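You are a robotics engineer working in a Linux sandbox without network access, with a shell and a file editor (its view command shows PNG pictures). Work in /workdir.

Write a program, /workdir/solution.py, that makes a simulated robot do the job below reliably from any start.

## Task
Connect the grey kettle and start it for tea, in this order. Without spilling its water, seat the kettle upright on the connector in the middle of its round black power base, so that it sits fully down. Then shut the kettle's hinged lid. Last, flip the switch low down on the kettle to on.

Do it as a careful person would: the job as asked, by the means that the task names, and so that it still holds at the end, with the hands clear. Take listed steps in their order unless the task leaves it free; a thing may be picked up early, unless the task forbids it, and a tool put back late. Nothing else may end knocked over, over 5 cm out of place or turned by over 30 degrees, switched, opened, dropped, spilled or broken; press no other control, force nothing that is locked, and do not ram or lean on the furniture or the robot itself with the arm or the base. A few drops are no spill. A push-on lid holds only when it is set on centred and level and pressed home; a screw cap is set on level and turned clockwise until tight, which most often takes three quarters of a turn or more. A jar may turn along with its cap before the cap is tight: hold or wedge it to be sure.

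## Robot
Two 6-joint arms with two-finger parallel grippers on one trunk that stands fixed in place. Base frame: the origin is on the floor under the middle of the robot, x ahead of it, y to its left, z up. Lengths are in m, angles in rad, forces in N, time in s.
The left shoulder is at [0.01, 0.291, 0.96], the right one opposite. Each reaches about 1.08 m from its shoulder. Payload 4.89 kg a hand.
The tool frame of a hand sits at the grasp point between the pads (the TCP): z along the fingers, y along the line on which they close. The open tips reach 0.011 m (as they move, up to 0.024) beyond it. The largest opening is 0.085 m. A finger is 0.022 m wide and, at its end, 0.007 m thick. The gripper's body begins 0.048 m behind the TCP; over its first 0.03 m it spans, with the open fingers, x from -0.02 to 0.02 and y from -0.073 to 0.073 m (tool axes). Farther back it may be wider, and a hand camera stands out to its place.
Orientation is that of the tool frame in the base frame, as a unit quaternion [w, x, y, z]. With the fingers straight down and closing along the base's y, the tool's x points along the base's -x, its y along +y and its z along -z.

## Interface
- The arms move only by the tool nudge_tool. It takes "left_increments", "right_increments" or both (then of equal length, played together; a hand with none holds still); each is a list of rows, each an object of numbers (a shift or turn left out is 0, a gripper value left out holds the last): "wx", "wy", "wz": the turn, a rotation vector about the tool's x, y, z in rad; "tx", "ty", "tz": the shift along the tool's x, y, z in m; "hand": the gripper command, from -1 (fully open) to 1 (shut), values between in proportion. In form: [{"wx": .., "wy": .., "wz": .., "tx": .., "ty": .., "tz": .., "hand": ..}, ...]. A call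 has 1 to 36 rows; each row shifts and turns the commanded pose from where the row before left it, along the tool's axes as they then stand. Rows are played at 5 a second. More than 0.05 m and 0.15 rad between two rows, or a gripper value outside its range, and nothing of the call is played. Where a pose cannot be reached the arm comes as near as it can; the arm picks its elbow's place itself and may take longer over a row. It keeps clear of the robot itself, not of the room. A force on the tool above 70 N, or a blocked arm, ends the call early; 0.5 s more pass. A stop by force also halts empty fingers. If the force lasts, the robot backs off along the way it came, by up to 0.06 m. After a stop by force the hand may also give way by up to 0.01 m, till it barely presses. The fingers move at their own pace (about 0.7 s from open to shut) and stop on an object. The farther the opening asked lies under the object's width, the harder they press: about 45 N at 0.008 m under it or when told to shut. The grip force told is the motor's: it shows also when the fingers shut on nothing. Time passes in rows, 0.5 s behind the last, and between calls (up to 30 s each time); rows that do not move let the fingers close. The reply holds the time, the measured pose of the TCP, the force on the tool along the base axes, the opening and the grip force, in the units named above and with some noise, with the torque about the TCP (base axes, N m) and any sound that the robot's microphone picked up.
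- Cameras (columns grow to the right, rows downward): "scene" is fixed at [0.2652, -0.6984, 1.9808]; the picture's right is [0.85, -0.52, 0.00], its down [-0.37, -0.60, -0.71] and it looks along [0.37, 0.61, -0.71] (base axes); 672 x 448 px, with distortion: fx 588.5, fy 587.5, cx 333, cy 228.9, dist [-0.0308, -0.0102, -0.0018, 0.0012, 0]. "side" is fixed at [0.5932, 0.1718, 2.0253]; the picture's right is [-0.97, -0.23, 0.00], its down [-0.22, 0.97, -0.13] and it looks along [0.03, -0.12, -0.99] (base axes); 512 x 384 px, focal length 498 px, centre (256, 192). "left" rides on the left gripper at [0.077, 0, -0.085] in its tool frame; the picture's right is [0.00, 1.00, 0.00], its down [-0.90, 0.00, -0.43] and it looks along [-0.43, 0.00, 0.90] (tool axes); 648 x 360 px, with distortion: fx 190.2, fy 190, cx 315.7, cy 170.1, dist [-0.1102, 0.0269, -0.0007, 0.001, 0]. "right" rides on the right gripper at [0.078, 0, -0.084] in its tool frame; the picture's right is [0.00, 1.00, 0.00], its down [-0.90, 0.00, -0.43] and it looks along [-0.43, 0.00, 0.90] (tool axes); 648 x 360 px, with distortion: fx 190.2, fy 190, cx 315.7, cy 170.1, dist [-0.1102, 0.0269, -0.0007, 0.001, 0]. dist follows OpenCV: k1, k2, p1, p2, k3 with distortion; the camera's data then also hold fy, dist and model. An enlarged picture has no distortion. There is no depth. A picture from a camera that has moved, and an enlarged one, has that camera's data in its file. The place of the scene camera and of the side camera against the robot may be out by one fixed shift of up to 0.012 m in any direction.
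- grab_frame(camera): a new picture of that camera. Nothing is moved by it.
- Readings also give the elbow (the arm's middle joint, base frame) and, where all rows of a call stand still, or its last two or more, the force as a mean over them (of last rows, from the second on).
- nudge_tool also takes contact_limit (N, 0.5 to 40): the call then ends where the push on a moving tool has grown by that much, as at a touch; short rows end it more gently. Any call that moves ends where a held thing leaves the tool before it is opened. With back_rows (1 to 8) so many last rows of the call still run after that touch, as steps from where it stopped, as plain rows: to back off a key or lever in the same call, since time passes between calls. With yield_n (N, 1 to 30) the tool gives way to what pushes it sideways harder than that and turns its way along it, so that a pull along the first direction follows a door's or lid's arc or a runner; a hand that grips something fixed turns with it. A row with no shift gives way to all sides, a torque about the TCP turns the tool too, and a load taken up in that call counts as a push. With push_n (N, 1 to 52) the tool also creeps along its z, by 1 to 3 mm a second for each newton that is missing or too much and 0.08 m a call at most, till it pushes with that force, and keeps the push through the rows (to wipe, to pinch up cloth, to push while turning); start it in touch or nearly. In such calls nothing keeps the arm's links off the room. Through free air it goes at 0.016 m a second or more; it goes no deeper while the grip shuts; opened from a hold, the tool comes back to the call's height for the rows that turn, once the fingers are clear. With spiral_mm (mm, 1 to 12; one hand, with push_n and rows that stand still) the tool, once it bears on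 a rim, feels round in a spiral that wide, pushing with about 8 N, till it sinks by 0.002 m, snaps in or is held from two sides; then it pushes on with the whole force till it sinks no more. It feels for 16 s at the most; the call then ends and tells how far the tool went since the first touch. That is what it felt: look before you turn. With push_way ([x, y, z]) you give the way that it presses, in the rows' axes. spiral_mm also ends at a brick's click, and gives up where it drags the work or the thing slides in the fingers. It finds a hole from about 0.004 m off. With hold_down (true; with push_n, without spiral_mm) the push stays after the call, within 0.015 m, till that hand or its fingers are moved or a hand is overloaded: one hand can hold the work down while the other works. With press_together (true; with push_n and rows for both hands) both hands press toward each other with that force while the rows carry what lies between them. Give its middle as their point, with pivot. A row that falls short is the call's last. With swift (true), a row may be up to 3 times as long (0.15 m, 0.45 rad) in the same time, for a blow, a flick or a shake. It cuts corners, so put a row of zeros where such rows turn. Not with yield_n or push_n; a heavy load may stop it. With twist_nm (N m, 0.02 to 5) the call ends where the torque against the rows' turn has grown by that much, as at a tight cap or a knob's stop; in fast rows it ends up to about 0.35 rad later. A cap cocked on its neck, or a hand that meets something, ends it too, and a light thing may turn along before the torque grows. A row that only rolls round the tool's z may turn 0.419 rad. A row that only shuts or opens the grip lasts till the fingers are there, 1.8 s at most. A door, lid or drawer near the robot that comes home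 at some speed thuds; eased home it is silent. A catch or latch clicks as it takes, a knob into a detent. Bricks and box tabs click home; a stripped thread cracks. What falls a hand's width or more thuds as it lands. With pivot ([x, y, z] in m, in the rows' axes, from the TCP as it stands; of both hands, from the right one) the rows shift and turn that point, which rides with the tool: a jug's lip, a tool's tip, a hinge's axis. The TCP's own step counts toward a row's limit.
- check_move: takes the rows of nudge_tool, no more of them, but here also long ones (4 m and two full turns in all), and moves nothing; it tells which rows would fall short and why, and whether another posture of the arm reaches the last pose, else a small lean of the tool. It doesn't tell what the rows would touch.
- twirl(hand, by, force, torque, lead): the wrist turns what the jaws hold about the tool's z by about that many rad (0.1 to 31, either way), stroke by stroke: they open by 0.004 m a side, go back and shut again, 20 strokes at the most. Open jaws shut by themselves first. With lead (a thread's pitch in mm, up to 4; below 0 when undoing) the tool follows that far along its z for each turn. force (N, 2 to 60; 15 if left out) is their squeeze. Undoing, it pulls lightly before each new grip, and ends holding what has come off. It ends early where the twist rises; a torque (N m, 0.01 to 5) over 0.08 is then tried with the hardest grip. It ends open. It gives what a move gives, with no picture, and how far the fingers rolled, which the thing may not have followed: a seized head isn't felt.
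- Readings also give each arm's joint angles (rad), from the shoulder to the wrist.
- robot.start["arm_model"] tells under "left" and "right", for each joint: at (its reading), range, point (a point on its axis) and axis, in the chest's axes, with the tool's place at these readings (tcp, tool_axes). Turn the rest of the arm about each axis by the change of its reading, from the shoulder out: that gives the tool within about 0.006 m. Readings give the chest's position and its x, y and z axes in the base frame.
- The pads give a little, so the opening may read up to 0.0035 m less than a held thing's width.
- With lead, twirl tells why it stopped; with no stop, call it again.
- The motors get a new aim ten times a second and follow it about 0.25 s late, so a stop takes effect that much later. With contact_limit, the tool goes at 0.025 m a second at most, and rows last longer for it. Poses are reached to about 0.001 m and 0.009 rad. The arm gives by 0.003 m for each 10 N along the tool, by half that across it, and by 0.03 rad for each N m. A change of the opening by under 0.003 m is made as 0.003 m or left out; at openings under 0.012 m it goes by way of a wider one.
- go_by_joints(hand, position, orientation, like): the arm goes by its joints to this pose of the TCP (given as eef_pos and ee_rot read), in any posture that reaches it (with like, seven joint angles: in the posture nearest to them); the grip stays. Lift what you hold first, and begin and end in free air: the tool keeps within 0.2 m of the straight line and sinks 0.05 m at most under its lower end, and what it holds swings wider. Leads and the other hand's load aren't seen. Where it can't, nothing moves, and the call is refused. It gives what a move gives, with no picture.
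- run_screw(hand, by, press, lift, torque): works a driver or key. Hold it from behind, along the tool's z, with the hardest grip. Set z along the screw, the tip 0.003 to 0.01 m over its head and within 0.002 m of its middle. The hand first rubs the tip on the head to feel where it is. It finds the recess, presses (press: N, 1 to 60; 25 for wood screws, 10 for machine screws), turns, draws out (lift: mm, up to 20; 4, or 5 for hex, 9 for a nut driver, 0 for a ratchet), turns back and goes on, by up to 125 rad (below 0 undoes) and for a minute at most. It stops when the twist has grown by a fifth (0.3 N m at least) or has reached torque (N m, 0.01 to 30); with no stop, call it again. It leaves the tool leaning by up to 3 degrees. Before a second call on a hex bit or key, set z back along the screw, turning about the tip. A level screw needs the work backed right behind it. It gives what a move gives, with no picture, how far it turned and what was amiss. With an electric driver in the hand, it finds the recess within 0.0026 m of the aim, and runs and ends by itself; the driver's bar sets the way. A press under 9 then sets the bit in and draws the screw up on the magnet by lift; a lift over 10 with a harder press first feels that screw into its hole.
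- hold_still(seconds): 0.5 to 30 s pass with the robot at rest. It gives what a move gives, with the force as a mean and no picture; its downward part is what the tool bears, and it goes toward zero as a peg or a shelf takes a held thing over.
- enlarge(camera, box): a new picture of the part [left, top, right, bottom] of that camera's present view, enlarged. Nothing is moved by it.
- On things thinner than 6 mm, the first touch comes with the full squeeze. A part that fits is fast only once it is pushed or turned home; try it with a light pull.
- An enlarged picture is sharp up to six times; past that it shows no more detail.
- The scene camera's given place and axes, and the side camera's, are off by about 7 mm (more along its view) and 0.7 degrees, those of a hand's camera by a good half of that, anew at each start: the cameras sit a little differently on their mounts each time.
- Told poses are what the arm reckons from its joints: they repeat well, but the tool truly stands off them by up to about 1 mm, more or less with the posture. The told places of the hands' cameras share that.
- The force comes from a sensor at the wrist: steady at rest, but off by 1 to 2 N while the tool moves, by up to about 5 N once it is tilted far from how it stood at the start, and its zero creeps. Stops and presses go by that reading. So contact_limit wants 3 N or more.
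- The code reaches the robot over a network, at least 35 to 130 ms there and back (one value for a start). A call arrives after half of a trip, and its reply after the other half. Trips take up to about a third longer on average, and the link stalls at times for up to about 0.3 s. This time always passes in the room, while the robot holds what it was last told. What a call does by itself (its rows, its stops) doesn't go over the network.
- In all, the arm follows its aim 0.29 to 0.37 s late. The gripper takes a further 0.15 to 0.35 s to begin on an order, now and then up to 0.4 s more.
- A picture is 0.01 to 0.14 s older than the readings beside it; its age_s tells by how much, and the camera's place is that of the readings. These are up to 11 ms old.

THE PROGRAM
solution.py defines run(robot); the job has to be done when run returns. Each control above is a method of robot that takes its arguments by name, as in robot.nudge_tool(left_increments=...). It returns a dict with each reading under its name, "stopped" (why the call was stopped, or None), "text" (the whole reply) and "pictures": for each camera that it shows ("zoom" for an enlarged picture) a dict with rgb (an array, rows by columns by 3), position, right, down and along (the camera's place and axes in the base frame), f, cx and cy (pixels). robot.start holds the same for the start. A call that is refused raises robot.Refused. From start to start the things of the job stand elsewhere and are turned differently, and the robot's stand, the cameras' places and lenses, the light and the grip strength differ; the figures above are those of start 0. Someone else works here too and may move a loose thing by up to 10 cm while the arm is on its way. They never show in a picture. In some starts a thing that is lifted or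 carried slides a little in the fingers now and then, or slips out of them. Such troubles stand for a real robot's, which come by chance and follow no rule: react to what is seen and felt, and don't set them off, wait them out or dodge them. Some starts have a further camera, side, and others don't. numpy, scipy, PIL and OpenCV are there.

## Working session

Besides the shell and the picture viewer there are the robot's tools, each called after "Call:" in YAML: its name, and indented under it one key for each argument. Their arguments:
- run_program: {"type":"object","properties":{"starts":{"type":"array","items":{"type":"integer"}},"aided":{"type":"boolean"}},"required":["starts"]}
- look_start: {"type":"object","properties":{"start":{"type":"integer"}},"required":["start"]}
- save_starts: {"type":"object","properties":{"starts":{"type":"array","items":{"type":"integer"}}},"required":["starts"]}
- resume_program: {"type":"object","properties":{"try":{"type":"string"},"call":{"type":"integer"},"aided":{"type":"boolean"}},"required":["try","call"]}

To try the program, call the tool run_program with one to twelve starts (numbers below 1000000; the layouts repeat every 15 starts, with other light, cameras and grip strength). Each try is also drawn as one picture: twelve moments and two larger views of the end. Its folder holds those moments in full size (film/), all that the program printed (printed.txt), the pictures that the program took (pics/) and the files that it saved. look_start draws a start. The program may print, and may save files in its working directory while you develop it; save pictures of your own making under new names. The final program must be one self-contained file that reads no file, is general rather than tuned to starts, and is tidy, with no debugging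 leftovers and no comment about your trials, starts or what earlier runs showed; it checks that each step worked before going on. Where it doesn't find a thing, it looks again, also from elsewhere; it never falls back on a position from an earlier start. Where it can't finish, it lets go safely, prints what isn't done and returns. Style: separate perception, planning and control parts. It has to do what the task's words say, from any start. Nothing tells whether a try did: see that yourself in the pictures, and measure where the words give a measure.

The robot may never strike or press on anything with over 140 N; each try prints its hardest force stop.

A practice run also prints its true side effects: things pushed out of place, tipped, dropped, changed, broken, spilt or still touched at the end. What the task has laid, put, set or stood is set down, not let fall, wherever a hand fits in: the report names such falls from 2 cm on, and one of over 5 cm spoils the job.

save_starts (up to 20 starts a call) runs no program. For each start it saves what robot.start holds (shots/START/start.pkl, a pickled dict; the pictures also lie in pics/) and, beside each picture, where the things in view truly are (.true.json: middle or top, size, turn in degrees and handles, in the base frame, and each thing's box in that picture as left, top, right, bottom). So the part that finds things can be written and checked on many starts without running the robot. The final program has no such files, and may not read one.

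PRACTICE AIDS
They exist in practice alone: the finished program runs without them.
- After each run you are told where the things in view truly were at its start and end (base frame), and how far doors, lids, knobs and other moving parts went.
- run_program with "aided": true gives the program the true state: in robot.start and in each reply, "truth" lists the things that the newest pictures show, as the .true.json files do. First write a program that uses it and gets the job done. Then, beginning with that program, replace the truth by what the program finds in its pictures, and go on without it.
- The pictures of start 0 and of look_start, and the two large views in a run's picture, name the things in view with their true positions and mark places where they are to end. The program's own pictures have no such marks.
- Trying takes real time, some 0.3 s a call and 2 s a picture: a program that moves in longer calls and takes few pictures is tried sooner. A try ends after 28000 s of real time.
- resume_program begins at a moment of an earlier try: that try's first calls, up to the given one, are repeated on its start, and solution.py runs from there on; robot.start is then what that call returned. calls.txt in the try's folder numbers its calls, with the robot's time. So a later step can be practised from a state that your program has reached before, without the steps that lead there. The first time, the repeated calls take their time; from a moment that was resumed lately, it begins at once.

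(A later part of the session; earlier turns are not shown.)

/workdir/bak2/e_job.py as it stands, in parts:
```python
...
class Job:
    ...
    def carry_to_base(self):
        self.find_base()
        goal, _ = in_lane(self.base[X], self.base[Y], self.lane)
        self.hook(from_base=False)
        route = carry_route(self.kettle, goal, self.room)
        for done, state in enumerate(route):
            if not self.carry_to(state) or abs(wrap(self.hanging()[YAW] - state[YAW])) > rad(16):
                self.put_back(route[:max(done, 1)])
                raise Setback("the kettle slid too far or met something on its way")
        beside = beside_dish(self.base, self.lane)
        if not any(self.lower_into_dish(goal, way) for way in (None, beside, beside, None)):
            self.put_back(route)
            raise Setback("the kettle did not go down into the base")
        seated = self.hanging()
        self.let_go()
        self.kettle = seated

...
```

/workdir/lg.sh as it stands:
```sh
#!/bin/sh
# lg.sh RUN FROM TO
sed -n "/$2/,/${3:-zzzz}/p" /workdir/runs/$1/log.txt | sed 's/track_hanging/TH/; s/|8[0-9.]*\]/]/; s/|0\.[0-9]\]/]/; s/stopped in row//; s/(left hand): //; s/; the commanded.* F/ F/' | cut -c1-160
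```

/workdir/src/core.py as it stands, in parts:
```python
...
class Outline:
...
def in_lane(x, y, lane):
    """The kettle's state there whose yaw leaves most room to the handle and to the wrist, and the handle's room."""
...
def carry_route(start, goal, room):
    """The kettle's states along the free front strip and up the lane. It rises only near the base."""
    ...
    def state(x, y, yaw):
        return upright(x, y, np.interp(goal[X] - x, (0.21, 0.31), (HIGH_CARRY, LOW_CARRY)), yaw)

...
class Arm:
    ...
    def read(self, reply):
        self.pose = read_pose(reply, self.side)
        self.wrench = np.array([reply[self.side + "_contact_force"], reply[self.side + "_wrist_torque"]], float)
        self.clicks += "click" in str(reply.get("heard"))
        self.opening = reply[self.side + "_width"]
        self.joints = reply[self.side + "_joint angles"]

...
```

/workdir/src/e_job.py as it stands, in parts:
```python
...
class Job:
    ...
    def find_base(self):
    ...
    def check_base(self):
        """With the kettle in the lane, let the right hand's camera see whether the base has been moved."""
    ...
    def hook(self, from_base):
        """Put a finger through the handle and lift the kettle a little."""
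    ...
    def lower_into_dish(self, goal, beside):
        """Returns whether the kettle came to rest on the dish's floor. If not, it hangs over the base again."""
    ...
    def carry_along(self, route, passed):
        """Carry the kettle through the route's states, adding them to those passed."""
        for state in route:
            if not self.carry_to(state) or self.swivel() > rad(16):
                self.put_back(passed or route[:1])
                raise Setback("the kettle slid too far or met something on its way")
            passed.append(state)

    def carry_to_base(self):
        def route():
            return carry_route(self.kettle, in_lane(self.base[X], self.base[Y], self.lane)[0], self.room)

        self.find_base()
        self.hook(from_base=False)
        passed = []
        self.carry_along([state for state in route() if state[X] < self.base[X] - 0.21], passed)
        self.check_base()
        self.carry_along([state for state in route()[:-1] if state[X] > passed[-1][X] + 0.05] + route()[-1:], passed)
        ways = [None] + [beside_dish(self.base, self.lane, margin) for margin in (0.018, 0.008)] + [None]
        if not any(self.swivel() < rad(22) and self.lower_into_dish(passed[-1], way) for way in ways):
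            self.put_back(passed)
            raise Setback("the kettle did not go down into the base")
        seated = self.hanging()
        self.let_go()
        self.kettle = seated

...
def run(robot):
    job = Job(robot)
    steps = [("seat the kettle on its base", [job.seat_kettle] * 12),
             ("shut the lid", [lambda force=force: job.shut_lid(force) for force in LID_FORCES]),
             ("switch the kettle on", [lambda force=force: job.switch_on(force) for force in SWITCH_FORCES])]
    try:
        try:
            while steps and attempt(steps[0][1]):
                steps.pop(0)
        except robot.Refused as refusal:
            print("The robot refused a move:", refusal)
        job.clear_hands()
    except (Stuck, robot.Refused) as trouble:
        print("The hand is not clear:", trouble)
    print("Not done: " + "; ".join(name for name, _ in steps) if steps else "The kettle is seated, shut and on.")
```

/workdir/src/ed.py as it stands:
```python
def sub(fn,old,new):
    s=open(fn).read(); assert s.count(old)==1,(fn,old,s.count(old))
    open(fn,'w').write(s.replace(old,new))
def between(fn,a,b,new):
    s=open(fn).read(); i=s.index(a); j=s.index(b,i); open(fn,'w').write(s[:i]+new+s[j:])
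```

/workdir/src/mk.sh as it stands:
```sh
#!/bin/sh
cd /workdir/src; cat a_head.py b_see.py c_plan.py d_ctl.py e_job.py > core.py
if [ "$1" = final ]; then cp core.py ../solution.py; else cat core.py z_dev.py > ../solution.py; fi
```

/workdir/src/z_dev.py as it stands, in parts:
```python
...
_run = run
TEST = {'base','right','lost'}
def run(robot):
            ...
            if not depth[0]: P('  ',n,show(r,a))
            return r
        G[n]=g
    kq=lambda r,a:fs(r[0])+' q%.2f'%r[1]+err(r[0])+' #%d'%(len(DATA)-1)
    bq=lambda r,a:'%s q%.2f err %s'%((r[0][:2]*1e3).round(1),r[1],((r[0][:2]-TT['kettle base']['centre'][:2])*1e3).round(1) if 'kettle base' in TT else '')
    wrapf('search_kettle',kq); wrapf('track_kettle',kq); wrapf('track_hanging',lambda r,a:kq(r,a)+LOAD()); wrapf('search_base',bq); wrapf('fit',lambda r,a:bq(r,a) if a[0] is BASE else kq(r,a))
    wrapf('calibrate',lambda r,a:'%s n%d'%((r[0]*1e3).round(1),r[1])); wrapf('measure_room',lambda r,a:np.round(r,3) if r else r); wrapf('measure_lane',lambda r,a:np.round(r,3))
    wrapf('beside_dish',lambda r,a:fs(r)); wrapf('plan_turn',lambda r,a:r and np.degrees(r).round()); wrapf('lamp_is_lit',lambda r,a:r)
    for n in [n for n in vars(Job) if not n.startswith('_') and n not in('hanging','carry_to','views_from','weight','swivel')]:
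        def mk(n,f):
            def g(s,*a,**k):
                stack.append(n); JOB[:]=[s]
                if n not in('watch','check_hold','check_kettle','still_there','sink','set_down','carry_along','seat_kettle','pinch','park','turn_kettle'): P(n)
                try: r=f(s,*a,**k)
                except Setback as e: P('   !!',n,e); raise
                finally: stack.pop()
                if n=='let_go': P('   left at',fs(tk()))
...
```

```bash
cd /workdir; ./lg.sh 031_start193 survey | grep -v "TH \[[45]" | cut -c1-130 | grep -v calibrate
```

```text
  0.0 survey
 27.5    measure_room [0.384 0.592]
 45.8    search_kettle [512.7 -76.5 900.0|61.6 0.0 0.0] q0.77 err[-1.1 -0.8 -0.3|0.3 0.2 -0.2] #6
 45.8    plan_turn [ -73. -118.   38.]
 49.4 pinch_and_turn
 49.4    plan_turn [ -73. -118.   38.]
 66.3    width 0.0236
 90.1 find_kettle
103.5    search_kettle [512.5 -65.7 900.0|-144.4 0.0 0.0] q0.75 err[-0.5 -1.8 0.1|-0.7 -0.2 -0.2] #9
103.5 carry_to_base
103.5 find_base
114.2    search_base [921.6 189.5] q0.64 err [-3.4 -0.5]
118.8    fit [922.5 189.3] q0.85 err [-2.5 -0.7]
120.0    measure_lane [0.393 0.097]
120.0 hook
134.7    track_kettle [514.0 -64.1 900.0|-144.7 0.0 0.0] q0.83 err[0.9 -0.2 0.1|-1.1 -0.2 -0.2] #14
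190.2    TH [629.5 210.6 934.9|-130.1 -0.1 -0.7] q0.80 err[-0.5 -1.3 0.2|0.3 -0.1 -0.3] #28 w13.5 F[ -0.2  -0.2 -14. ] tw2.4 o51.3
190.2 check_base
191.5    fit [865.3 207.3] q0.22 err [-59.7  17.3]
192.7    search_base [921.8 189.9] q0.43 err [-3.2 -0.1]
194.0    fit [923.1 190. ] q0.67 err [-1.9  0. ]
200.2    TH [718.4 189.1 939.6|-141.8 -0.4 0.0] q0.79 err[-0.5 -0.8 0.7|0.0 -0.1 -0.1] #33 w13.4 F[ -0.9  -0.6 -13.4] tw2.6 o51.3 
207.7    TH [820.9 191.0 940.3|-141.9 -0.0 0.0] q0.77 err[-0.9 -0.1 1.2|0.1 -0.1 0.1] #35 w13.3 F[ -0.6  -0.1 -13.1] tw2.2 o51.3 b
215.1    TH [924.0 188.4 939.8|-142.2 -0.0 -0.2] q0.80 err[-1.1 0.7 1.1|-0.1 0.3 0.1] #37 w13.1 F[ -1.    0.1 -13.1] tw2.3 o50.9 b
215.1    beside_dish [923.1 186.0 916.0|-145.0 0.0 0.0]
215.1    beside_dish [923.1 186.0 916.0|-145.0 0.0 0.0]
215.1 lower_into_dish
231.3    TH [925.6 187.4 917.9|-142.4 -0.2 -0.5] q0.79 err[0.1 1.1 1.3|0.1 0.1 -0.2] #39 w13.8 F[ 1.2 -0.4 -1.1] tw1.9 o50.9 b[926
231.3 let_go
249.3    left at [925.7 187.5 916.0|-142.3 0.0 -0.0]
249.3 inspect
263.7    track_kettle [924.3 185.6 916.2|-143.2 -0.1 0.2] q0.81 err[-1.5 -1.9 0.2|-0.9 -0.1 0.2] #41
263.7 shut_lid
266.0 find_kettle
279.8    search_kettle [939.9 182.4 900.0|-146.3 0.0 0.0] q0.33 err[14.2 -5.1 -16.0|-4.0 -0.0 0.0] #44
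279.8    fit [924.5 185.9 916.1|-142.9 -0.1 0.8] q0.74 err[-1.2 -1.5 0.1|-0.6 -0.1 0.8] #44
279.8 inspect
289.6    track_kettle [924.2 185.6 916.4|-143.2 -0.1 0.1] q0.82 err[-1.6 -1.9 0.4|-0.9 -0.1 0.1] #46
300.2 inspect
306.8    track_kettle [925.4 185.7 915.1|-143.0 -0.3 -0.0|4.0] q0.78 err[-0.4 -1.8 -0.9|-0.8 -0.3 -0.0|1.1] #48
315.9    stop:  21 the force on the tool changed by as much as was asked F [-1.7, 0.8, 2.6]
315.9    text: heard: click
317.6 inspect
324.4    track_kettle [925.6 185.4 914.8|-143.0 -0.3 -0.0|1.4] q0.79 err[-0.2 -2.1 -1.2|-0.7 -0.3 -0.0|1.4] #50
324.4 switch_on
333.4    text: heard: click
337.6 inspect
344.6    track_kettle [925.6 185.4 914.8|-143.1 -0.3 0.0|1.4] q0.77 err[-0.1 -2.1 -1.2|-0.8 -0.3 0.0|1.4] #52
344.6    lamp_is_lit True
344.6    lamp_is_lit True
344.6 clear_hands
```

```bash
cd /workdir/src && python3 - <<'EOF'
from ed import *
between('e_job.py','    def carry_to_base','        ways = [None]','''    def route_to_base(self):
        return carry_route(self.kettle, in_lane(self.base[X], self.base[Y], self.lane)[0], self.room)

    def carry_to_base(self):
        self.find_base()
        self.hook(from_base=False)
        route, passed = self.route_to_base(), []
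        halt = max(self.base[X] - 0.21, route[0][X])
        self.carry_along([state for state in route if state[X] <= halt], passed)
        self.check_base()
        *route, goal = self.route_to_base()
        self.carry_along([state for state in route if state[X] > passed[-1][X] + 0.05] + [goal], passed)
''')
sub('e_job.py','self.lower_into_dish(passed[-1], way)','self.lower_into_dish(goal, way)')
sub('e_job.py','''        except robot.Refused as refusal:
            print("The robot refused a move:", refusal)
''','''        except Exception as trouble:  # whatever it was, the kettle is still to be set down safely
            print("Giving up:", repr(trouble))
''')
sub('z_dev.py',"'weight','swivel')","'weight','swivel','route_to_base')")
sub('z_dev.py',"TEST = {'base','right','lost'}","TEST = {'base'}")
EOF
./mk.sh; python3 -c "import core"
```

```text
(no output)
```

Call:
run_program:
  starts: [191,183]
  aided: true

```text
start 191: the program ran to its end; ended at 269 s after 166 calls; force stops 0; side effects: none; picture: runs/032_start191/film.png
truly, at the start (base frame, m): kettle middle [0.484, 0.008, 0.998], turned 179.0 degrees; kettle base middle [0.74, 0.217, 0.911], turned -94.0 degrees; kettle lid middle [0.462, 0.007, 1.156], turned to 82.0 degrees (shut 0.0, open 82.0); kettle switch middle [0.462, 0.105, 0.922], turned to 0.0 degrees (shut 0.0, open 14.0)
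truly, at the end (base frame, m): kettle middle [0.717, 0.194, 1.014], turned -135.0 degrees; kettle base middle [0.74, 0.217, 0.911], turned -94.0 degrees; kettle lid middle [0.737, 0.214, 1.115], turned to -0.0 degrees (shut 0.0, open 82.0); kettle switch middle [0.633, 0.245, 0.929], turned to 14.0 degrees (shut 0.0, open 14.0)
truly, parts that move: kettle lid turns from 0 (shut) to 82 (open) degrees: 82 at the start, -0 to 82 on the way, -0 at the end; kettle switch turns from 0 (shut) to 14 (open) degrees: 0 at the start, 0 to 14 on the way, 14 at the end; toaster lever slides from 0 (shut) to 76 (open) mm: -0 at the start, -0 to -0 on the way, -0 at the end; sandwich press switch turns from -7 (shut) to 7 (open) degrees: -7 at the start, -7 to -7 on the way, -7 at the end; sandwich press lid turns from 0 (shut) to 100 (open) degrees: -0 at the start, -0 to -0 on the way, -0 at the end; top drawer slides from 0 (shut) to 475 (open) mm: 0 at the start, 0 to 0 on the way, 0 at the end; kitchen scale tare button slides from 0 (shut) to 2 (open) mm: -0 at the start, -0 to -0 on the way, -0 at the end; toaster browning dial turns from 0 (shut) to 250 (open) degrees: 100 at the start, 100 to 100 on the way, 100 at the end
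The kettle is seated, shut and on.

start 183: the program ran to its end; ended at 269 s after 165 calls; force stops 0; side effects: none; picture: runs/032_start183/film.png
truly, at the start (base frame, m): kettle middle [0.514, 0.128, 0.998], turned -25.0 degrees; kettle base middle [0.769, 0.212, 0.911], turned -96.0 degrees; kettle lid middle [0.534, 0.119, 1.156], turned to 82.0 degrees (shut 0.0, open 82.0); kettle switch middle [0.494, 0.03, 0.922], turned to 0.0 degrees (shut 0.0, open 14.0)
truly, at the end (base frame, m): kettle middle [0.746, 0.189, 1.014], turned -138.0 degrees; kettle base middle [0.769, 0.212, 0.911], turned -96.0 degrees; kettle lid middle [0.767, 0.207, 1.115], turned to -0.0 degrees (shut 0.0, open 82.0); kettle switch middle [0.664, 0.243, 0.929], turned to 14.0 degrees (shut 0.0, open 14.0)
truly, parts that move: kettle lid turns from 0 (shut) to 82 (open) degrees: 82 at the start, -0 to 82 on the way, -0 at the end; kettle switch turns from 0 (shut) to 14 (open) degrees: 0 at the start, 0 to 14 on the way, 14 at the end; toaster lever slides from 0 (shut) to 76 (open) mm: -0 at the start, -0 to -0 on the way, -0 at the end; sandwich press lid turns from 0 (shut) to 100 (open) degrees: -0 at the start, -0 to -0 on the way, -0 at the end; sandwich press switch turns from -7 (shut) to 7 (open) degrees: -7 at the start, -7 to -7 on the way, -7 at the end; toaster browning dial turns from 0 (shut) to 250 (open) degrees: 100 at the start, 100 to 100 on the way, 100 at the end; top drawer slides from 0 (shut) to 475 (open) mm: 0 at the start, 0 to 0 on the way, 0 at the end; toaster cancel button slides from 0 (shut) to 2 (open) mm: -0 at the start, -0 to -0 on the way, -0 at the end
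The kettle is seated, shut and on.
```

```bash
cd /workdir/src && sed -i "s/^TEST = .*/TEST = set()/" z_dev.py && ./mk.sh
```

```text
(no output)
```

Call:
run_program:
  starts: [180,181,182,184,185,186,202,189,192,194]
  aided: true

```text
start 180: the program ran to its end; ended at 282 s after 167 calls; force stops 0; side effects: none; picture: runs/033_start180/film.png
truly, at the start (base frame, m): kettle middle [0.604, -0.012, 0.998], turned 163.0 degrees; kettle base middle [0.974, 0.189, 0.911], turned 50.0 degrees; kettle lid middle [0.583, -0.006, 1.156], turned to 82.0 degrees (shut 0.0, open 82.0); kettle switch middle [0.609, 0.088, 0.922], turned to 0.0 degrees (shut 0.0, open 14.0)
truly, at the end (base frame, m): kettle middle [0.95, 0.172, 1.014], turned -144.0 degrees; kettle base middle [0.98, 0.193, 0.911], turned 43.0 degrees; kettle lid middle [0.973, 0.188, 1.115], turned to -0.0 degrees (shut 0.0, open 82.0); kettle switch middle [0.875, 0.235, 0.929], turned to 14.0 degrees (shut 0.0, open 14.0)
truly, parts that move: kettle lid turns from 0 (shut) to 82 (open) degrees: 82 at the start, -0 to 82 on the way, -0 at the end; kettle switch turns from 0 (shut) to 14 (open) degrees: 0 at the start, 0 to 14 on the way, 14 at the end; sandwich press switch turns from -7 (shut) to 7 (open) degrees: -7 at the start, -7 to -7 on the way, -7 at the end; sandwich press lid turns from 0 (shut) to 100 (open) degrees: -0 at the start, -0 to -0 on the way, -0 at the end; top drawer slides from 0 (shut) to 475 (open) mm: 0 at the start, 0 to 0 on the way, 0 at the end; kitchen scale tare button slides from 0 (shut) to 2 (open) mm: -0 at the start, -0 to -0 on the way, -0 at the end; toaster lever slides from 0 (shut) to 76 (open) mm: -0 at the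 start, -0 to -0 on the way, -0 at the end; toaster browning dial turns from 0 (shut) to 250 (open) degrees: 100 at the start, 100 to 100 on the way, 100 at the end
The kettle is seated, shut and on.

start 181: the program ran to its end; ended at 310 s after 168 calls; force stops 0; side effects: none; picture: runs/033_start181/film.png
truly, at the start (base frame, m): kettle middle [0.494, 0.09, 0.998], turned 8.0 degrees; kettle base middle [0.987, 0.232, 0.911], turned -108.0 degrees; kettle lid middle [0.516, 0.094, 1.156], turned to 82.0 degrees (shut 0.0, open 82.0); kettle switch middle [0.531, -0.002, 0.922], turned to 0.0 degrees (shut 0.0, open 14.0)
truly, at the end (base frame, m): kettle middle [0.969, 0.205, 1.014], turned -126.0 degrees; kettle base middle [0.987, 0.232, 0.911], turned -108.0 degrees; kettle lid middle [0.986, 0.228, 1.115], turned to -0.0 degrees (shut 0.0, open 82.0); kettle switch middle [0.878, 0.242, 0.929], turned to 14.0 degrees (shut 0.0, open 14.0)
truly, parts that move: kettle lid turns from 0 (shut) to 82 (open) degrees: 82 at the start, -0 to 82 on the way, -0 at the end; kettle switch turns from 0 (shut) to 14 (open) degrees: 0 at the start, 0 to 14 on the way, 14 at the end; toaster lever slides from 0 (shut) to 76 (open) mm: -0 at the start, -0 to -0 on the way, -0 at the end; sandwich press lid turns from 0 (shut) to 100 (open) degrees: -0 at the start, -0 to -0 on the way, -0 at the end; sandwich press switch turns from -7 (shut) to 7 (open) degrees: -7 at the start, -7 to -7 on the way, -7 at the end; toaster browning dial turns from 0 (shut) to 250 (open) degrees: 100 at the start, 100 to 100 on the way, 100 at the end; top drawer slides from 0 (shut) to 475 (open) mm: 0 at the start, 0 to 0 on the way, 0 at the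 end; toaster cancel button slides from 0 (shut) to 2 (open) mm: -0 at the start, -0 to -0 on the way, -0 at the end
The kettle is seated, shut and on.

start 182: the program ran to its end; ended at 275 s after 161 calls; force stops 0; side effects: none; picture: runs/033_start182/film.png
truly, at the start (base frame, m): kettle middle [0.579, 0.176, 0.998], turned -19.0 degrees; kettle base middle [0.925, 0.19, 0.911], turned 64.0 degrees; kettle lid middle [0.6, 0.17, 1.156], turned to 82.0 degrees (shut 0.0, open 82.0); kettle switch middle [0.569, 0.077, 0.922], turned to 0.0 degrees (shut 0.0, open 14.0)
truly, at the end (base frame, m): kettle middle [0.901, 0.169, 1.014], turned -143.0 degrees; kettle base middle [0.925, 0.19, 0.911], turned 64.0 degrees; kettle lid middle [0.923, 0.185, 1.115], turned to -0.0 degrees (shut 0.0, open 82.0); kettle switch middle [0.825, 0.231, 0.929], turned to 14.0 degrees (shut 0.0, open 14.0)
truly, parts that move: kettle lid turns from 0 (shut) to 82 (open) degrees: 82 at the start, -0 to 82 on the way, -0 at the end; kettle switch turns from 0 (shut) to 14 (open) degrees: 0 at the start, 0 to 14 on the way, 14 at the end; toaster lever slides from 0 (shut) to 76 (open) mm: -0 at the start, -0 to -0 on the way, -0 at the end; sandwich press lid turns from 0 (shut) to 100 (open) degrees: -0 at the start, -0 to -0 on the way, -0 at the end; sandwich press switch turns from -7 (shut) to 7 (open) degrees: -7 at the start, -7 to -7 on the way, -7 at the end; toaster browning dial turns from 0 (shut) to 250 (open) degrees: 100 at the start, 100 to 100 on the way, 100 at the end; toaster cancel button slides from 0 (shut) to 2 (open) mm: -0 at the start, -0 to -0 on the way, -0 at the end
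The kettle is seated, shut and on.

start 184: the program ran to its end; ended at 274 s after 162 calls; force stops 0; side effects: none; picture: runs/033_start184/film.png
truly, at the start (base frame, m): kettle middle [0.482, 0.145, 0.998], turned -53.0 degrees; kettle base middle [0.935, 0.232, 0.911], turned 69.0 degrees; kettle lid middle [0.496, 0.128, 1.156], turned to 82.0 degrees (shut 0.0, open 82.0); kettle switch middle [0.42, 0.067, 0.922], turned to 0.0 degrees (shut 0.0, open 14.0)
truly, at the end (base frame, m): kettle middle [0.915, 0.207, 1.014], turned -132.0 degrees; kettle base middle [0.935, 0.232, 0.911], turned 69.0 degrees; kettle lid middle [0.934, 0.227, 1.115], turned to -0.0 degrees (shut 0.0, open 82.0); kettle switch middle [0.828, 0.254, 0.929], turned to 14.0 degrees (shut 0.0, open 14.0)
truly, parts that move: kettle lid turns from 0 (shut) to 82 (open) degrees: 82 at the start, -0 to 82 on the way, -0 at the end; kettle switch turns from 0 (shut) to 14 (open) degrees: 0 at the start, 0 to 14 on the way, 14 at the end; toaster lever slides from 0 (shut) to 76 (open) mm: -0 at the start, -0 to -0 on the way, -0 at the end; sandwich press lid turns from 0 (shut) to 100 (open) degrees: -0 at the start, -0 to -0 on the way, -0 at the end; sandwich press switch turns from -7 (shut) to 7 (open) degrees: -7 at the start, -7 to -7 on the way, -7 at the end; toaster browning dial turns from 0 (shut) to 250 (open) degrees: 100 at the start, 100 to 100 on the way, 100 at the end; toaster cancel button slides from 0 (shut) to 2 (open) mm: -0 at the start, -0 to -0 on the way, -0 at the end
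The kettle is seated, shut and on.

start 185: the program ran to its end; ended at 281 s after 167 calls; force stops 0; side effects: none; picture: runs/033_start185/film.png
truly, at the start (base frame, m): kettle middle [0.438, 0.077, 0.998], turned 120.0 degrees; kettle base middle [0.87, 0.305, 0.911], turned -180.0 degrees; kettle lid middle [0.427, 0.096, 1.156], turned to 82.0 degrees (shut 0.0, open 82.0); kettle switch middle [0.51, 0.146, 0.922], turned to 0.0 degrees (shut 0.0, open 14.0)
truly, at the end (base frame, m): kettle middle [0.852, 0.28, 1.014], turned -121.0 degrees; kettle base middle [0.87, 0.305, 0.911], turned -180.0 degrees; kettle lid middle [0.867, 0.304, 1.115], turned to -0.0 degrees (shut 0.0, open 82.0); kettle switch middle [0.758, 0.309, 0.929], turned to 14.0 degrees (shut 0.0, open 14.0)
truly, parts that move: kettle lid turns from 0 (shut) to 82 (open) degrees: 82 at the start, -0 to 82 on the way, -0 at the end; kettle switch turns from 0 (shut) to 14 (open) degrees: 0 at the start, 0 to 14 on the way, 14 at the end; sandwich press lid turns from 0 (shut) to 100 (open) degrees: -0 at the start, -0 to -0 on the way, -0 at the end; sandwich press switch turns from -7 (shut) to 7 (open) degrees: -7 at the start, -7 to -7 on the way, -7 at the end; top drawer slides from 0 (shut) to 475 (open) mm: 0 at the start, 0 to 0 on the way, 0 at the end; toaster lever slides from 0 (shut) to 76 (open) mm: -0 at the start, -0 to -0 on the way, -0 at the end; toaster browning dial turns from 0 (shut) to 250 (open) degrees: 100 at the start, 100 to 100 on the way, 100 at the end; kitchen scale tare button slides from 0 (shut) to 2 (open) mm: -0 at the start, -0 to -0 on the way, -0 at the end
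The kettle is seated, shut and on.

start 186: the program ran to its end; ended at 319 s after 206 calls; force stops 0; side effects: none; picture: runs/033_start186/film.png
truly, at the start (base frame, m): kettle middle [0.489, 0.04, 0.998], turned -38.0 degrees; kettle base middle [0.867, 0.251, 0.911], turned -116.0 degrees; kettle lid middle [0.506, 0.027, 1.156], turned to 82.0 degrees (shut 0.0, open 82.0); kettle switch middle [0.449, -0.051, 0.922], turned to 0.0 degrees (shut 0.0, open 14.0)
truly, at the end (base frame, m): kettle middle [0.848, 0.228, 1.014], turned -136.0 degrees; kettle base middle [0.867, 0.251, 0.911], turned -116.0 degrees; kettle lid middle [0.869, 0.247, 1.115], turned to -0.0 degrees (shut 0.0, open 82.0); kettle switch middle [0.765, 0.281, 0.929], turned to 14.0 degrees (shut 0.0, open 14.0)
truly, parts that move: kettle lid turns from 0 (shut) to 82 (open) degrees: 82 at the start, -0 to 82 on the way, -0 at the end; kettle switch turns from 0 (shut) to 14 (open) degrees: 0 at the start, 0 to 14 on the way, 14 at the end; toaster lever slides from 0 (shut) to 76 (open) mm: -0 at the start, -0 to -0 on the way, -0 at the end; sandwich press switch turns from -7 (shut) to 7 (open) degrees: -7 at the start, -7 to -7 on the way, -7 at the end; sandwich press lid turns from 0 (shut) to 100 (open) degrees: -0 at the start, -0 to -0 on the way, -0 at the end; kitchen scale tare button slides from 0 (shut) to 2 (open) mm: -0 at the start, -0 to -0 on the way, -0 at the end; top drawer slides from 0 (shut) to 475 (open) mm: 0 at the start, 0 to 0 on the way, 0 at the end; toaster browning dial turns from 0 (shut) to 250 (open) degrees: 100 at the start, 100 to 100 on the way, 100 at the end
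The kettle is seated, shut and on.

start 202: the program ran to its end; ended at 324 s after 205 calls; force stops 0; side effects: none; picture: runs/033_start202/film.png
truly, at the start (base frame, m): kettle middle [0.475, 0.04, 0.998], turned -86.0 degrees; kettle base middle [0.95, 0.255, 0.911], turned 96.0 degrees; kettle lid middle [0.477, 0.018, 1.156], turned to 82.0 degrees (shut 0.0, open 82.0); kettle switch middle [0.38, 0.009, 0.922], turned to 0.0 degrees (shut 0.0, open 14.0)
truly, at the end (base frame, m): kettle middle [0.936, 0.229, 1.014], turned -128.0 degrees; kettle base middle [0.958, 0.258, 0.911], turned 91.0 degrees; kettle lid middle [0.953, 0.25, 1.115], turned to -0.0 degrees (shut 0.0, open 82.0); kettle switch middle [0.846, 0.269, 0.929], turned to 14.0 degrees (shut 0.0, open 14.0)
truly, parts that move: kettle lid turns from 0 (shut) to 82 (open) degrees: 82 at the start, -0 to 82 on the way, -0 at the end; kettle switch turns from 0 (shut) to 14 (open) degrees: 0 at the start, 0 to 14 on the way, 14 at the end; toaster lever slides from 0 (shut) to 76 (open) mm: -0 at the start, -0 to -0 on the way, -0 at the end; sandwich press lid turns from 0 (shut) to 100 (open) degrees: -0 at the start, -0 to -0 on the way, -0 at the end; sandwich press switch turns from -7 (shut) to 7 (open) degrees: -7 at the start, -7 to -7 on the way, -7 at the end; top drawer slides from 0 (shut) to 475 (open) mm: 0 at the start, 0 to 0 on the way, 0 at the end; toaster browning dial turns from 0 (shut) to 250 (open) degrees: 100 at the start, 100 to 100 on the way, 100 at the end; kitchen scale tare button slides from 0 (shut) to 2 (open) mm: -0 at the start, -0 to -0 on the way, -0 at the end
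The kettle is seated, shut and on.

start 189: the program ran to its end; ended at 288 s after 167 calls; force stops 0; side effects: none; picture: runs/033_start189/film.png
truly, at the start (base frame, m): kettle middle [0.577, 0.149, 0.998], turned 96.0 degrees; kettle base middle [0.84, 0.261, 0.911], turned 4.0 degrees; kettle lid middle [0.574, 0.171, 1.156], turned to 82.0 degrees (shut 0.0, open 82.0); kettle switch middle [0.671, 0.184, 0.922], turned to 0.0 degrees (shut 0.0, open 14.0)
truly, at the end (base frame, m): kettle middle [0.821, 0.236, 1.014], turned -122.0 degrees; kettle base middle [0.84, 0.261, 0.911], turned 4.0 degrees; kettle lid middle [0.836, 0.26, 1.115], turned to -0.0 degrees (shut 0.0, open 82.0); kettle switch middle [0.728, 0.267, 0.929], turned to 14.0 degrees (shut 0.0, open 14.0)
truly, parts that move: kettle lid turns from 0 (shut) to 82 (open) degrees: 82 at the start, -0 to 82 on the way, -0 at the end; kettle switch turns from 0 (shut) to 14 (open) degrees: 0 at the start, 0 to 14 on the way, 14 at the end; toaster lever slides from 0 (shut) to 76 (open) mm: -0 at the start, -0 to -0 on the way, -0 at the end; toaster browning dial turns from 0 (shut) to 250 (open) degrees: 100 at the start, 100 to 100 on the way, 100 at the end; sandwich press lid turns from 0 (shut) to 100 (open) degrees: -0 at the start, -0 to -0 on the way, -0 at the end; toaster cancel button slides from 0 (shut) to 2 (open) mm: -0 at the start, -0 to -0 on the way, -0 at the end; sandwich press switch turns from -7 (shut) to 7 (open) degrees: -7 at the start, -7 to -7 on the way, -7 at the end; top drawer slides from 0 (shut) to 475 (open) mm: 0 at the start, 0 to 0 on the way, 0 at the end
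The kettle is seated, shut and on.

start 192: the program ran to its end; ended at 302 s after 162 calls; force stops 0; side effects: none; picture: runs/033_start192/film.png
truly, at the start (base frame, m): kettle middle [0.62, 0.19, 0.998], turned -7.0 degrees; kettle base middle [1.05, 0.24, 0.911], turned -67.0 degrees; kettle lid middle [0.642, 0.188, 1.156], turned to 82.0 degrees (shut 0.0, open 82.0); kettle switch middle [0.633, 0.091, 0.922], turned to 0.0 degrees (shut 0.0, open 14.0)
truly, at the end (base frame, m): kettle middle [1.034, 0.213, 1.014], turned -126.0 degrees; kettle base middle [1.05, 0.24, 0.911], turned -67.0 degrees; kettle lid middle [1.051, 0.235, 1.115], turned to -0.0 degrees (shut 0.0, open 82.0); kettle switch middle [0.943, 0.25, 0.929], turned to 14.0 degrees (shut 0.0, open 14.0)
truly, parts that move: kettle lid turns from 0 (shut) to 82 (open) degrees: 82 at the start, -0 to 82 on the way, -0 at the end; kettle switch turns from 0 (shut) to 14 (open) degrees: 0 at the start, 0 to 14 on the way, 14 at the end; toaster lever slides from 0 (shut) to 76 (open) mm: -0 at the start, -0 to -0 on the way, -0 at the end; toaster browning dial turns from 0 (shut) to 250 (open) degrees: 100 at the start, 100 to 100 on the way, 100 at the end; sandwich press lid turns from 0 (shut) to 100 (open) degrees: -0 at the start, -0 to -0 on the way, -0 at the end; sandwich press switch turns from -7 (shut) to 7 (open) degrees: -7 at the start, -7 to -7 on the way, -7 at the end; toaster cancel button slides from 0 (shut) to 2 (open) mm: -0 at the start, -0 to -0 on the way, -0 at the end
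The kettle is seated, shut and on.

start 194: the program ran to its end; ended at 272 s after 167 calls; force stops 0; side effects: none; picture: runs/033_start194/film.png
truly, at the start (base frame, m): kettle middle [0.552, 0.118, 0.998], turned -121.0 degrees; kettle base middle [0.91, 0.262, 0.911], turned 6.0 degrees; kettle lid middle [0.541, 0.099, 1.156], turned to 82.0 degrees (shut 0.0, open 82.0); kettle switch middle [0.457, 0.147, 0.922], turned to 0.0 degrees (shut 0.0, open 14.0)
truly, at the end (base frame, m): kettle middle [0.892, 0.235, 1.014], turned -123.0 degrees; kettle base middle [0.91, 0.262, 0.911], turned 6.0 degrees; kettle lid middle [0.908, 0.258, 1.115], turned to -0.0 degrees (shut 0.0, open 82.0); kettle switch middle [0.799, 0.268, 0.929], turned to 14.0 degrees (shut 0.0, open 14.0)
truly, parts that move: kettle lid turns from 0 (shut) to 82 (open) degrees: 82 at the start, -0 to 82 on the way, -0 at the end; kettle switch turns from 0 (shut) to 14 (open) degrees: 0 at the start, 0 to 14 on the way, 14 at the end; toaster lever slides from 0 (shut) to 76 (open) mm: -0 at the start, -0 to -0 on the way, -0 at the end; sandwich press lid turns from 0 (shut) to 100 (open) degrees: -0 at the start, -0 to -0 on the way, -0 at the end; sandwich press switch turns from -7 (shut) to 7 (open) degrees: -7 at the start, -7 to -7 on the way, -7 at the end; toaster browning dial turns from 0 (shut) to 250 (open) degrees: 100 at the start, 100 to 100 on the way, 100 at the end; toaster cancel button slides from 0 (shut) to 2 (open) mm: -0 at the start, -0 to -0 on the way, -0 at the end; top drawer slides from 0 (shut) to 475 (open) mm: 0 at the start, 0 to 0 on the way, 0 at the end
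The kettle is seated, shut and on.
```

```bash
cd /workdir; for r in 180 186 202; do echo "== $r"; ./lg.sh 033_start$r " hook" shut_lid | sed -E 's/ err\[[^]]*\]//; s/ #[0-9]+//' | grep -E "stop|!!|heard|lower|let_go|left at|check_base|fit|TH" | awk '/TH/{n++; if (n<3 && 0) next} {print}' | cut -c1-125 | tail -n 22; done
```

```text
== 180
122.0    TH [590.9 -24.4 924.1|-135.9 -0.5 1.0] q0.79 w13.3 F[  0.1   0.  -15.6] tw-0.1 o47.6 b[974 189]
125.6    TH [591.4 -25.9 921.4|-136.5 0.3 0.8] q0.76 w13.3 F[  0.3   0.4 -15.3] tw2.2 o47.6 b[974 189]
129.4    TH [581.0 -23.6 921.8|-136.4 0.4 0.5] q0.79 w13.1 F[  0.2   0.6 -15.3] tw1.8 o47.6 b[974 189]
136.2    TH [581.5 82.9 922.9|-124.2 1.1 0.3] q0.81 w13.2 F[  0.6  -1.  -15.6] tw1.8 o48.1 b[974 189]
143.5    TH [581.7 188.8 922.7|-112.1 -0.0 0.7] q0.88 w13.5 F[  1.3  -1.7 -15.7] tw1.9 o48.1 b[974 189]
151.9    TH [677.0 189.8 923.9|-132.8 0.2 0.4] q0.88 w13.3 F[  0.    0.2 -15.8] tw1.8 o48.1 b[974 189]
151.9 check_base
153.1    fit [974.1 188.7] q0.80 err [ 0.1 -0.3]
159.7    TH [775.7 189.6 937.5|-143.4 -0.2 1.1] q0.78 w13.1 F[ -0.4   0.4 -15.3] tw1.2 o48.1 b[974 189]
166.8    TH [877.8 191.0 941.9|-144.1 1.1 -0.3] q0.80 w13.5 F[ -0.8   1.  -15.2] tw1.6 o48.1 b[974 189]
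173.9    TH [975.1 190.6 939.7|-144.2 0.6 0.1] q0.81 w13.4 F[ -0.7   0.8 -15. ] tw1.0 o48.1 b[980 193]
173.9 lower_into_dish
190.9    TH [976.6 190.5 918.4|-144.3 0.8 -0.7] q0.81 w9.0 F[-0.5  0.8  4.7] tw1.0 o48.1 b[980 193]
190.9 let_go
208.6    left at [975.8 190.9 916.2|-143.5 0.2 -0.1]
== 186
139.8    TH [489.1 152.6 921.7|-110.8 -0.5 -0.1] q0.81 w13.0 F[ 0.9  0.3 -7.3] tw2.0 o51.2 b[867 251]
146.7    TH [489.2 249.8 921.8|-103.5 0.0 0.3] q0.81 w13.0 F[ 0.7  0.3 -7.2] tw2.0 o50.8 b[867 251]
157.0    TH [627.4 237.0 935.4|-131.9 1.0 3.2] q0.78 w12.5 F[  0.9  -0.3 -14.1] tw1.5 o53.6 b[867 251]
161.2    TH [627.4 236.0 931.6|-131.8 1.5 2.8] q0.78 w13.3 F[  0.7   0.3 -13.2] tw-8.8 o53.6 b[867 251]
161.2 check_base
162.4    fit [867.5 247.8] q1.00 err [ 0.5 -3.2]
170.0    TH [741.7 250.0 939.4|-136.1 1.7 2.8] q0.75 w13.0 F[  0.3  -0.1 -13.5] tw-9.0 o53.6 b[867 251]
179.1    TH [873.0 245.8 940.7|-139.9 3.0 3.4] q0.76 w13.2 F[  0.7  -0.3 -13.6] tw-9.1 o52.4 b[867 251]
179.1 lower_into_dish
183.0    TH [869.4 249.7 940.1|-140.1 3.0 3.8] q0.79 w12.9 F[  0.9  -0.8 -14.4] tw-13.0 o52.4 b[867 251]
200.7    TH [878.2 249.8 921.9|-141.4 3.5 0.6] q0.77 w6.8 F[-4.  -0.2 -0.7] tw-13.2 o51.7 b[867 251]
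205.4    TH [876.5 252.5 936.5|-140.4 3.9 2.0] q0.74 w13.0 F[  1.2  -0.2 -14.1] tw-14.5 o51.2 b[867 251]
209.2    TH [871.9 252.8 939.7|-139.6 2.2 3.6] q0.77 w12.7 F[  0.3  -0.2 -13.9] tw-13.1 o51.2 b[867 251]
209.2 lower_into_dish
213.4    TH [868.0 241.8 939.5|-142.1 2.6 3.8] q0.79 w12.9 F[  0.7   0.  -14.1] tw-12.2 o51.2 b[867 251]
217.4    TH [869.5 241.3 928.8|-142.2 3.0 3.4] q0.79 w13.0 F[  0.7  -0.3 -14. ] tw-12.1 o51.2 b[867 251]
221.3    TH [868.7 249.9 928.3|-139.4 2.4 3.8] q0.77 w12.8 F[  0.6  -0.3 -14.1] tw-12.2 o51.2 b[867 251]
229.9    stop:  3 the held thing left the tool F [-3.0, -0.5, -7.2]
232.1    TH [871.3 248.3 916.7|-136.1 -0.2 0.5] q0.81 w6.5 F[ 0.9 -0.6 -3.1] tw-12.0 o50.4 b[867 251]
232.1 let_go
233.9    stop:  4 the held thing left the tool F [-4.2, -0.4, 1.4]
247.3    left at [870.9 249.9 916.0|-136.1 0.1 0.1]
== 202
129.2    TH [481.2 73.2 922.1|-115.5 0.1 0.1] q0.86 w12.9 F[ -0.3  -0.6 -13.7] tw2.1 o51.7 b[950 255]
136.0    TH [482.6 164.5 923.5|-109.1 0.2 -0.1] q0.83 w13.2 F[ -0.1  -0.6 -13.9] tw2.0 o51.7 b[950 255]
142.8    TH [481.7 254.8 921.5|-101.9 -0.0 -0.4] q0.88 w13.1 F[ -0.5   0.1 -13.8] tw2.3 o51.7 b[950 255]
152.4    TH [599.9 254.6 922.5|-118.6 0.1 0.2] q0.87 w13.2 F[ -0.4  -0.5 -13.5] tw1.9 o51.7 b[950 255]
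160.2    TH [712.8 255.2 935.6|-122.3 -0.2 0.2] q0.75 w13.1 F[ -0.7  -0.6 -13.5] tw1.1 o51.7 b[950 255]
160.2 check_base
161.4    fit [950.4 252.8] q0.86 err [ 0.4 -2.2]
169.5    TH [832.7 255.5 940.0|-122.6 0.3 0.4] q0.78 w12.9 F[ -0.2  -0.4 -13.7] tw1.6 o51.7 b[950 255]
177.5    TH [948.8 255.2 940.8|-122.7 0.4 0.6] q0.76 w12.5 F[ -1.4  -1.  -13. ] tw1.3 o51.7 b[950 255]
177.5 lower_into_dish
188.2    stop:  3 the held thing left the tool F [-2.6, -2.8, -6.7]
193.1    TH [954.4 254.0 920.9|-126.3 2.9 0.5] q0.71 w1.0 F[-1.6 -3.7 -0.2] tw1.6 o49.1 b[957 257]
197.9    TH [949.8 251.3 930.8|-125.5 1.0 2.4] q0.76 w12.0 F[ -0.8  -0.7 -13.6] tw-1.7 o50.0 b[957 257]
201.9    TH [950.4 250.4 940.1|-125.6 1.4 2.2] q0.77 w12.7 F[ -0.5  -0.  -14.3] tw-1.1 o50.0 b[957 257]
201.9 lower_into_dish
207.0    TH [951.3 213.1 940.0|-135.9 1.8 1.5] q0.77 w13.0 F[  0.1  -0.8 -13.7] tw-1.1 o50.4 b[957 257]
211.2    TH [949.6 215.2 929.0|-135.7 1.5 1.4] q0.75 w12.9 F[  0.4  -1.  -13.1] tw-1.8 o50.0 b[957 257]
216.6    TH [951.6 251.2 927.5|-126.9 0.3 1.1] q0.79 w13.4 F[ -0.4  -1.9 -13.3] tw-1.6 o50.4 b[957 257]
220.3    TH [950.4 252.3 929.1|-127.7 0.3 0.9] q0.77 w13.5 F[  0.   -1.8 -13.4] tw-3.0 o50.4 b[958 258]
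232.3    TH [955.5 253.8 919.1|-128.3 1.2 -0.4] q0.77 w3.6 F[-0.1 -0.9  3. ] tw-3.9 o50.0 b[958 258]
232.3 let_go
249.2    left at [954.6 254.0 916.0|-127.9 0.1 0.1]
```

```bash
cd /workdir/runs; for d in 03[1-3]*/; do echo -n "$d "; python3 - "$d" <<'EOF'
import sys,re
L=open(sys.argv[1]+'log.txt').read().split('\n')
q=lambda k:[float(m.group(1)) for l in L if k in l for m in [re.search(r' q(\d\.\d+)',l)] if m]
tw=[abs(float(m.group(1))) for l in L for m in [re.search(r'tw(-?[\d.]+)',l)] if m]
n=[int(m.group(1)) for l in L if 'calibrate' in l for m in [re.search(r' n(\d+)',l)] if m]
print('n',n,'sk',q('search_kettle'),'tk',min(q('track_kettle')),'th',min(q('track_hanging')),'base',[x for l in L if ' fit [' in l and '|' not in l for x in re.findall(r'q(\d\.\d+)',l)],'tw',max(tw),'setb',sum('!!' in l for l in L),'turns',sum('pinch_and_turn' in l for l in L))
EOF
done
```

```text
031_start188/ n [807, 793] sk [0.8, 0.77, 0.35] tk 0.8 th 0.74 base ['1.00', '0.14', '0.94'] tw 2.3 setb 0 turns 1
031_start191/ n [497, 316] sk [0.82, 0.77] tk 0.85 th 0.81 base ['0.99', '0.21', '0.99'] tw 1.3 setb 0 turns 1
031_start193/ n [771, 703] sk [0.77, 0.75, 0.33] tk 0.77 th 0.77 base ['0.85', '0.22', '0.67'] tw 2.7 setb 0 turns 1
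032_start183/ n [372, 262] sk [0.85] tk 0.74 th 0.77 base ['0.98', '0.15', '0.99'] tw 2.4 setb 0 turns 1
032_start191/ n [509, 329] sk [0.8] tk 0.76 th 0.8 base ['0.98', '0.26', '0.98'] tw 3.8 setb 0 turns 1
033_start180/ n [782, 662] sk [0.79] tk 0.76 th 0.76 base ['0.99', '0.80'] tw 2.2 setb 0 turns 1
033_start181/ n [372, 456] sk [0.84] tk 0.82 th 0.69 base ['1.00', '0.82'] tw 2.9 setb 0 turns 1
033_start182/ n [274, 233] sk [0.86] tk 0.78 th 0.76 base ['0.97', '0.61'] tw 1.6 setb 0 turns 1
033_start184/ n [290, 458] sk [0.82] tk 0.8 th 0.79 base ['0.99', '0.85'] tw 2.5 setb 0 turns 1
033_start185/ n [203, 388] sk [0.77] tk 0.81 th 0.75 base ['1.00', '0.94'] tw 3.1 setb 0 turns 1
033_start186/ n [453, 391] sk [0.8] tk 0.69 th 0.74 base ['0.81', '1.00'] tw 14.5 setb 0 turns 1
033_start189/ n [384, 239] sk [0.69] tk 0.8 th 0.79 base ['0.99', '0.98'] tw 2.3 setb 0 turns 1
033_start192/ n [268, 229] sk [0.85] tk 0.82 th 0.65 base ['1.00', '0.78'] tw 0.9 setb 0 turns 1
033_start194/ n [309, 208] sk [0.78] tk 0.81 th 0.75 base ['1.00', '1.00'] tw 2.3 setb 0 turns 1
033_start202/ n [387, 528] sk [0.86] tk 0.77 th 0.71 base ['0.98', '0.86'] tw 3.9 setb 0 turns 1
```

View /workdir/runs/033_start186/film.png

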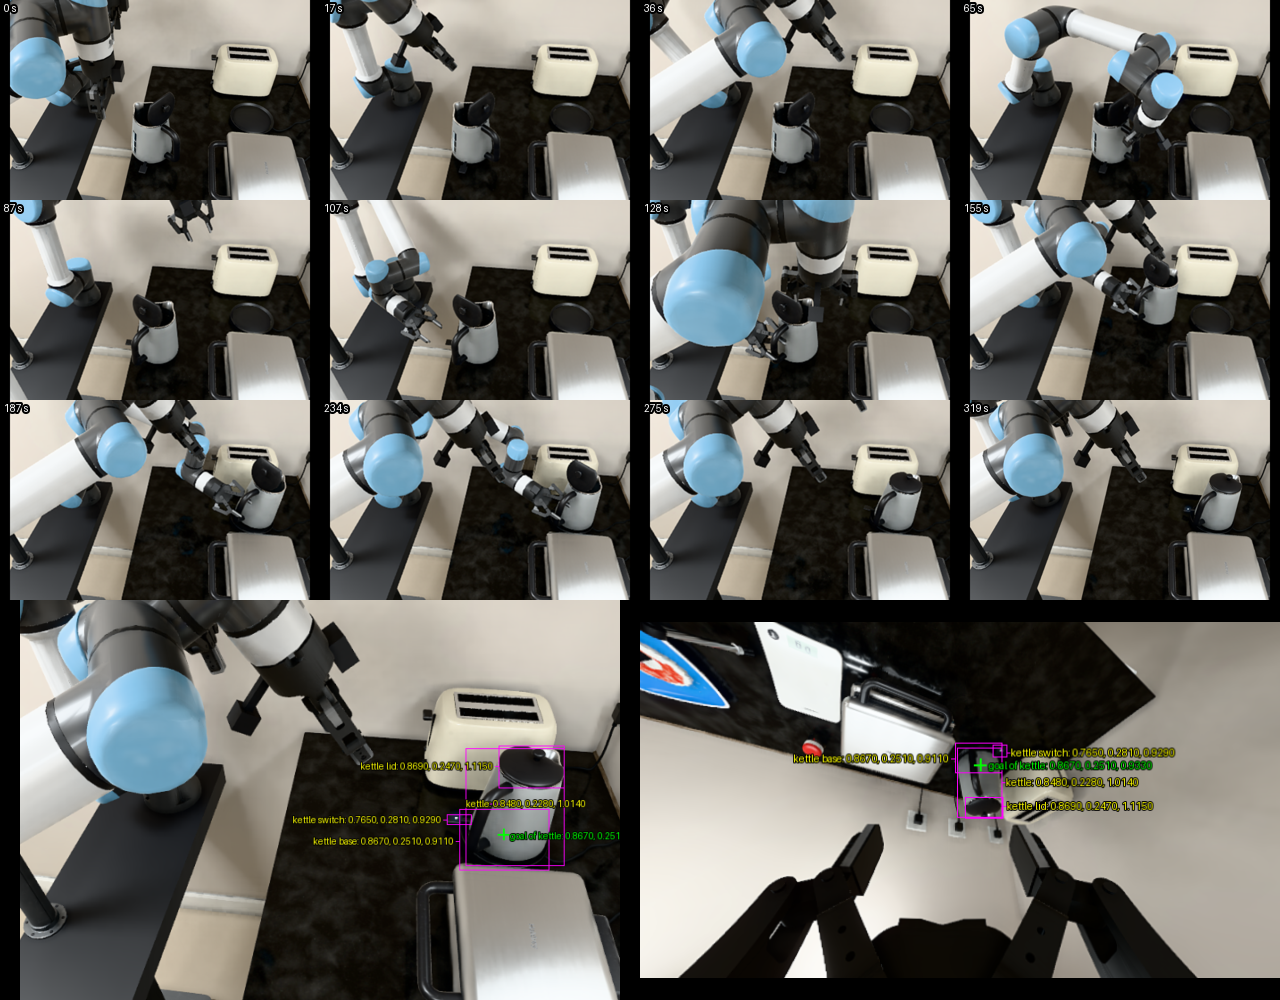

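```bash
cd /workdir/src && ./mk.sh final && python3 - <<'EOF'
import ast,re,collections
s=open('/workdir/solution.py').read()
t=ast.parse(s)
defs=set()
for n in ast.walk(t):
    if isinstance(n,(ast.FunctionDef,ast.ClassDef)): defs.add(n.name)
for n in t.body:
    if isinstance(n,ast.Assign):
        for x in ast.walk(n):
            if isinstance(x,ast.Name) and isinstance(x.ctx,ast.Store): defs.add(x.id)
for n in ast.walk(t):
    if isinstance(n,ast.Attribute) and isinstance(n.ctx,ast.Store): defs.add(n.attr)
print('used once:',[d for d in sorted(defs) if len(re.findall(r'\b'+d+r'\b',s))<2])
# unused locals / args
for f in ast.walk(t):
    if isinstance(f,ast.FunctionDef):
        st={x.id for x in ast.walk(f) if isinstance(x,ast.Name) and isinstance(x.ctx,ast.Store)}|{a.arg for a in f.args.args}
        ld={x.id for x in ast.walk(f) if isinstance(x,ast.Name) and isinstance(x.ctx,ast.Load)}
        u=st-ld-{'_','self'}
        if u: print(f.name,u)
print('long lines:',[(i+1,len(l)) for i,l in enumerate(s.split('\n')) if len(l)>120])
print(len(s.split('\n')))
EOF
grep -n "#" /workdir/solution.py | grep -v -- "-----" | cut -c1-150
```

```text
used once: ['run']
back_to_front {'pieces', 'view'}
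long lines: [(311, 122), (707, 126), (780, 125), (824, 123), (1024, 127), (1091, 125)]
1283
26:SEAT = WORKTOP + 0.016  # the floor of the base's dish
29:BEND = np.array([0.108, 0.0, 0.163])  # inside the handle's top corner, where it hangs on a finger
30:SWIVEL_AXIS = np.array([0.34, 0.0, 0.94])  # from where the outer finger braces the handle to its bend
32:KNOB = np.array([-0.074, 0.0, 0.026])  # its top, from the hinge of the shut lid
37:# A thing's state is an array of these; the base uses the first three.
120:# Perception
126:Room = namedtuple("Room", "front wall")  # x of the worktop's front edge, y of the wall on the left
127:Lane = namedtuple("Lane", "left right")  # y of the appliances on either side of the base
257:    for side, height in ((1, 0.02), (-1, 0.10)):  # the toaster is bright from its foot, the grill at its lid
295:    ground, first_edged = UNKNOWN, 1  # the black foot makes no edge on the black worktop
506:# Planning
512:FINGERTIP = np.array([0.011, 0.0, 0.0235])  # the edge of the shut tips that leads when they lean
514:LOW_CARRY, HIGH_CARRY, SKIMMING = WORKTOP + 0.022, RIM + 0.017, RIM + 0.006  # heights of the kettle's foot
517:# How the fingers sit in the handle: the TCP's place in the kettle's x and z, the roll and the opening.
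521:IN_HANDLE, BEFORE_HANDLE, SIGHTING = 0.012, -0.042, -0.106  # how deep the TCP is past the handle's plane
676:# The tool's heading where it comes down beside the lid, where it grips and where it lets go.
714:# Control
721:# The wrist works pointing down, or flipped so that the tool lies level under the forearm.
722:# It changes between the two high up, near the robot: (pose, joint angles near that posture).
746:        self.unloaded = None  # round a carry: the empty hand's force and torque, in the tool's axes
858:# The job
861:# Places for the left hand to look from: TCP (x, y, height over the worktop), heading, tilt, roll.
865:# The right hand watches the carried kettle from the first on the front strip and from the second in the lane.
868:HANGS_FREE, RESTS = 9.0, 3.5  # what the hand bears of the kettle, in N
869:LID_FORCES, SWITCH_FORCES = (20, 30, 40, 40), (18, 24, 32)  # for the first try and the later ones
892:        self.held = None  # while the kettle hangs on the left hand: its pose in the tool's frame
894:    # Looking
982:    # Turning the kettle where it stands
1043:    # Carrying the kettle
1197:    # The three steps; each returns whether its result was seen, and is repeated if it was not
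1277:        except Exception as trouble:  # whatever it was, the kettle is still to be set down safely
```

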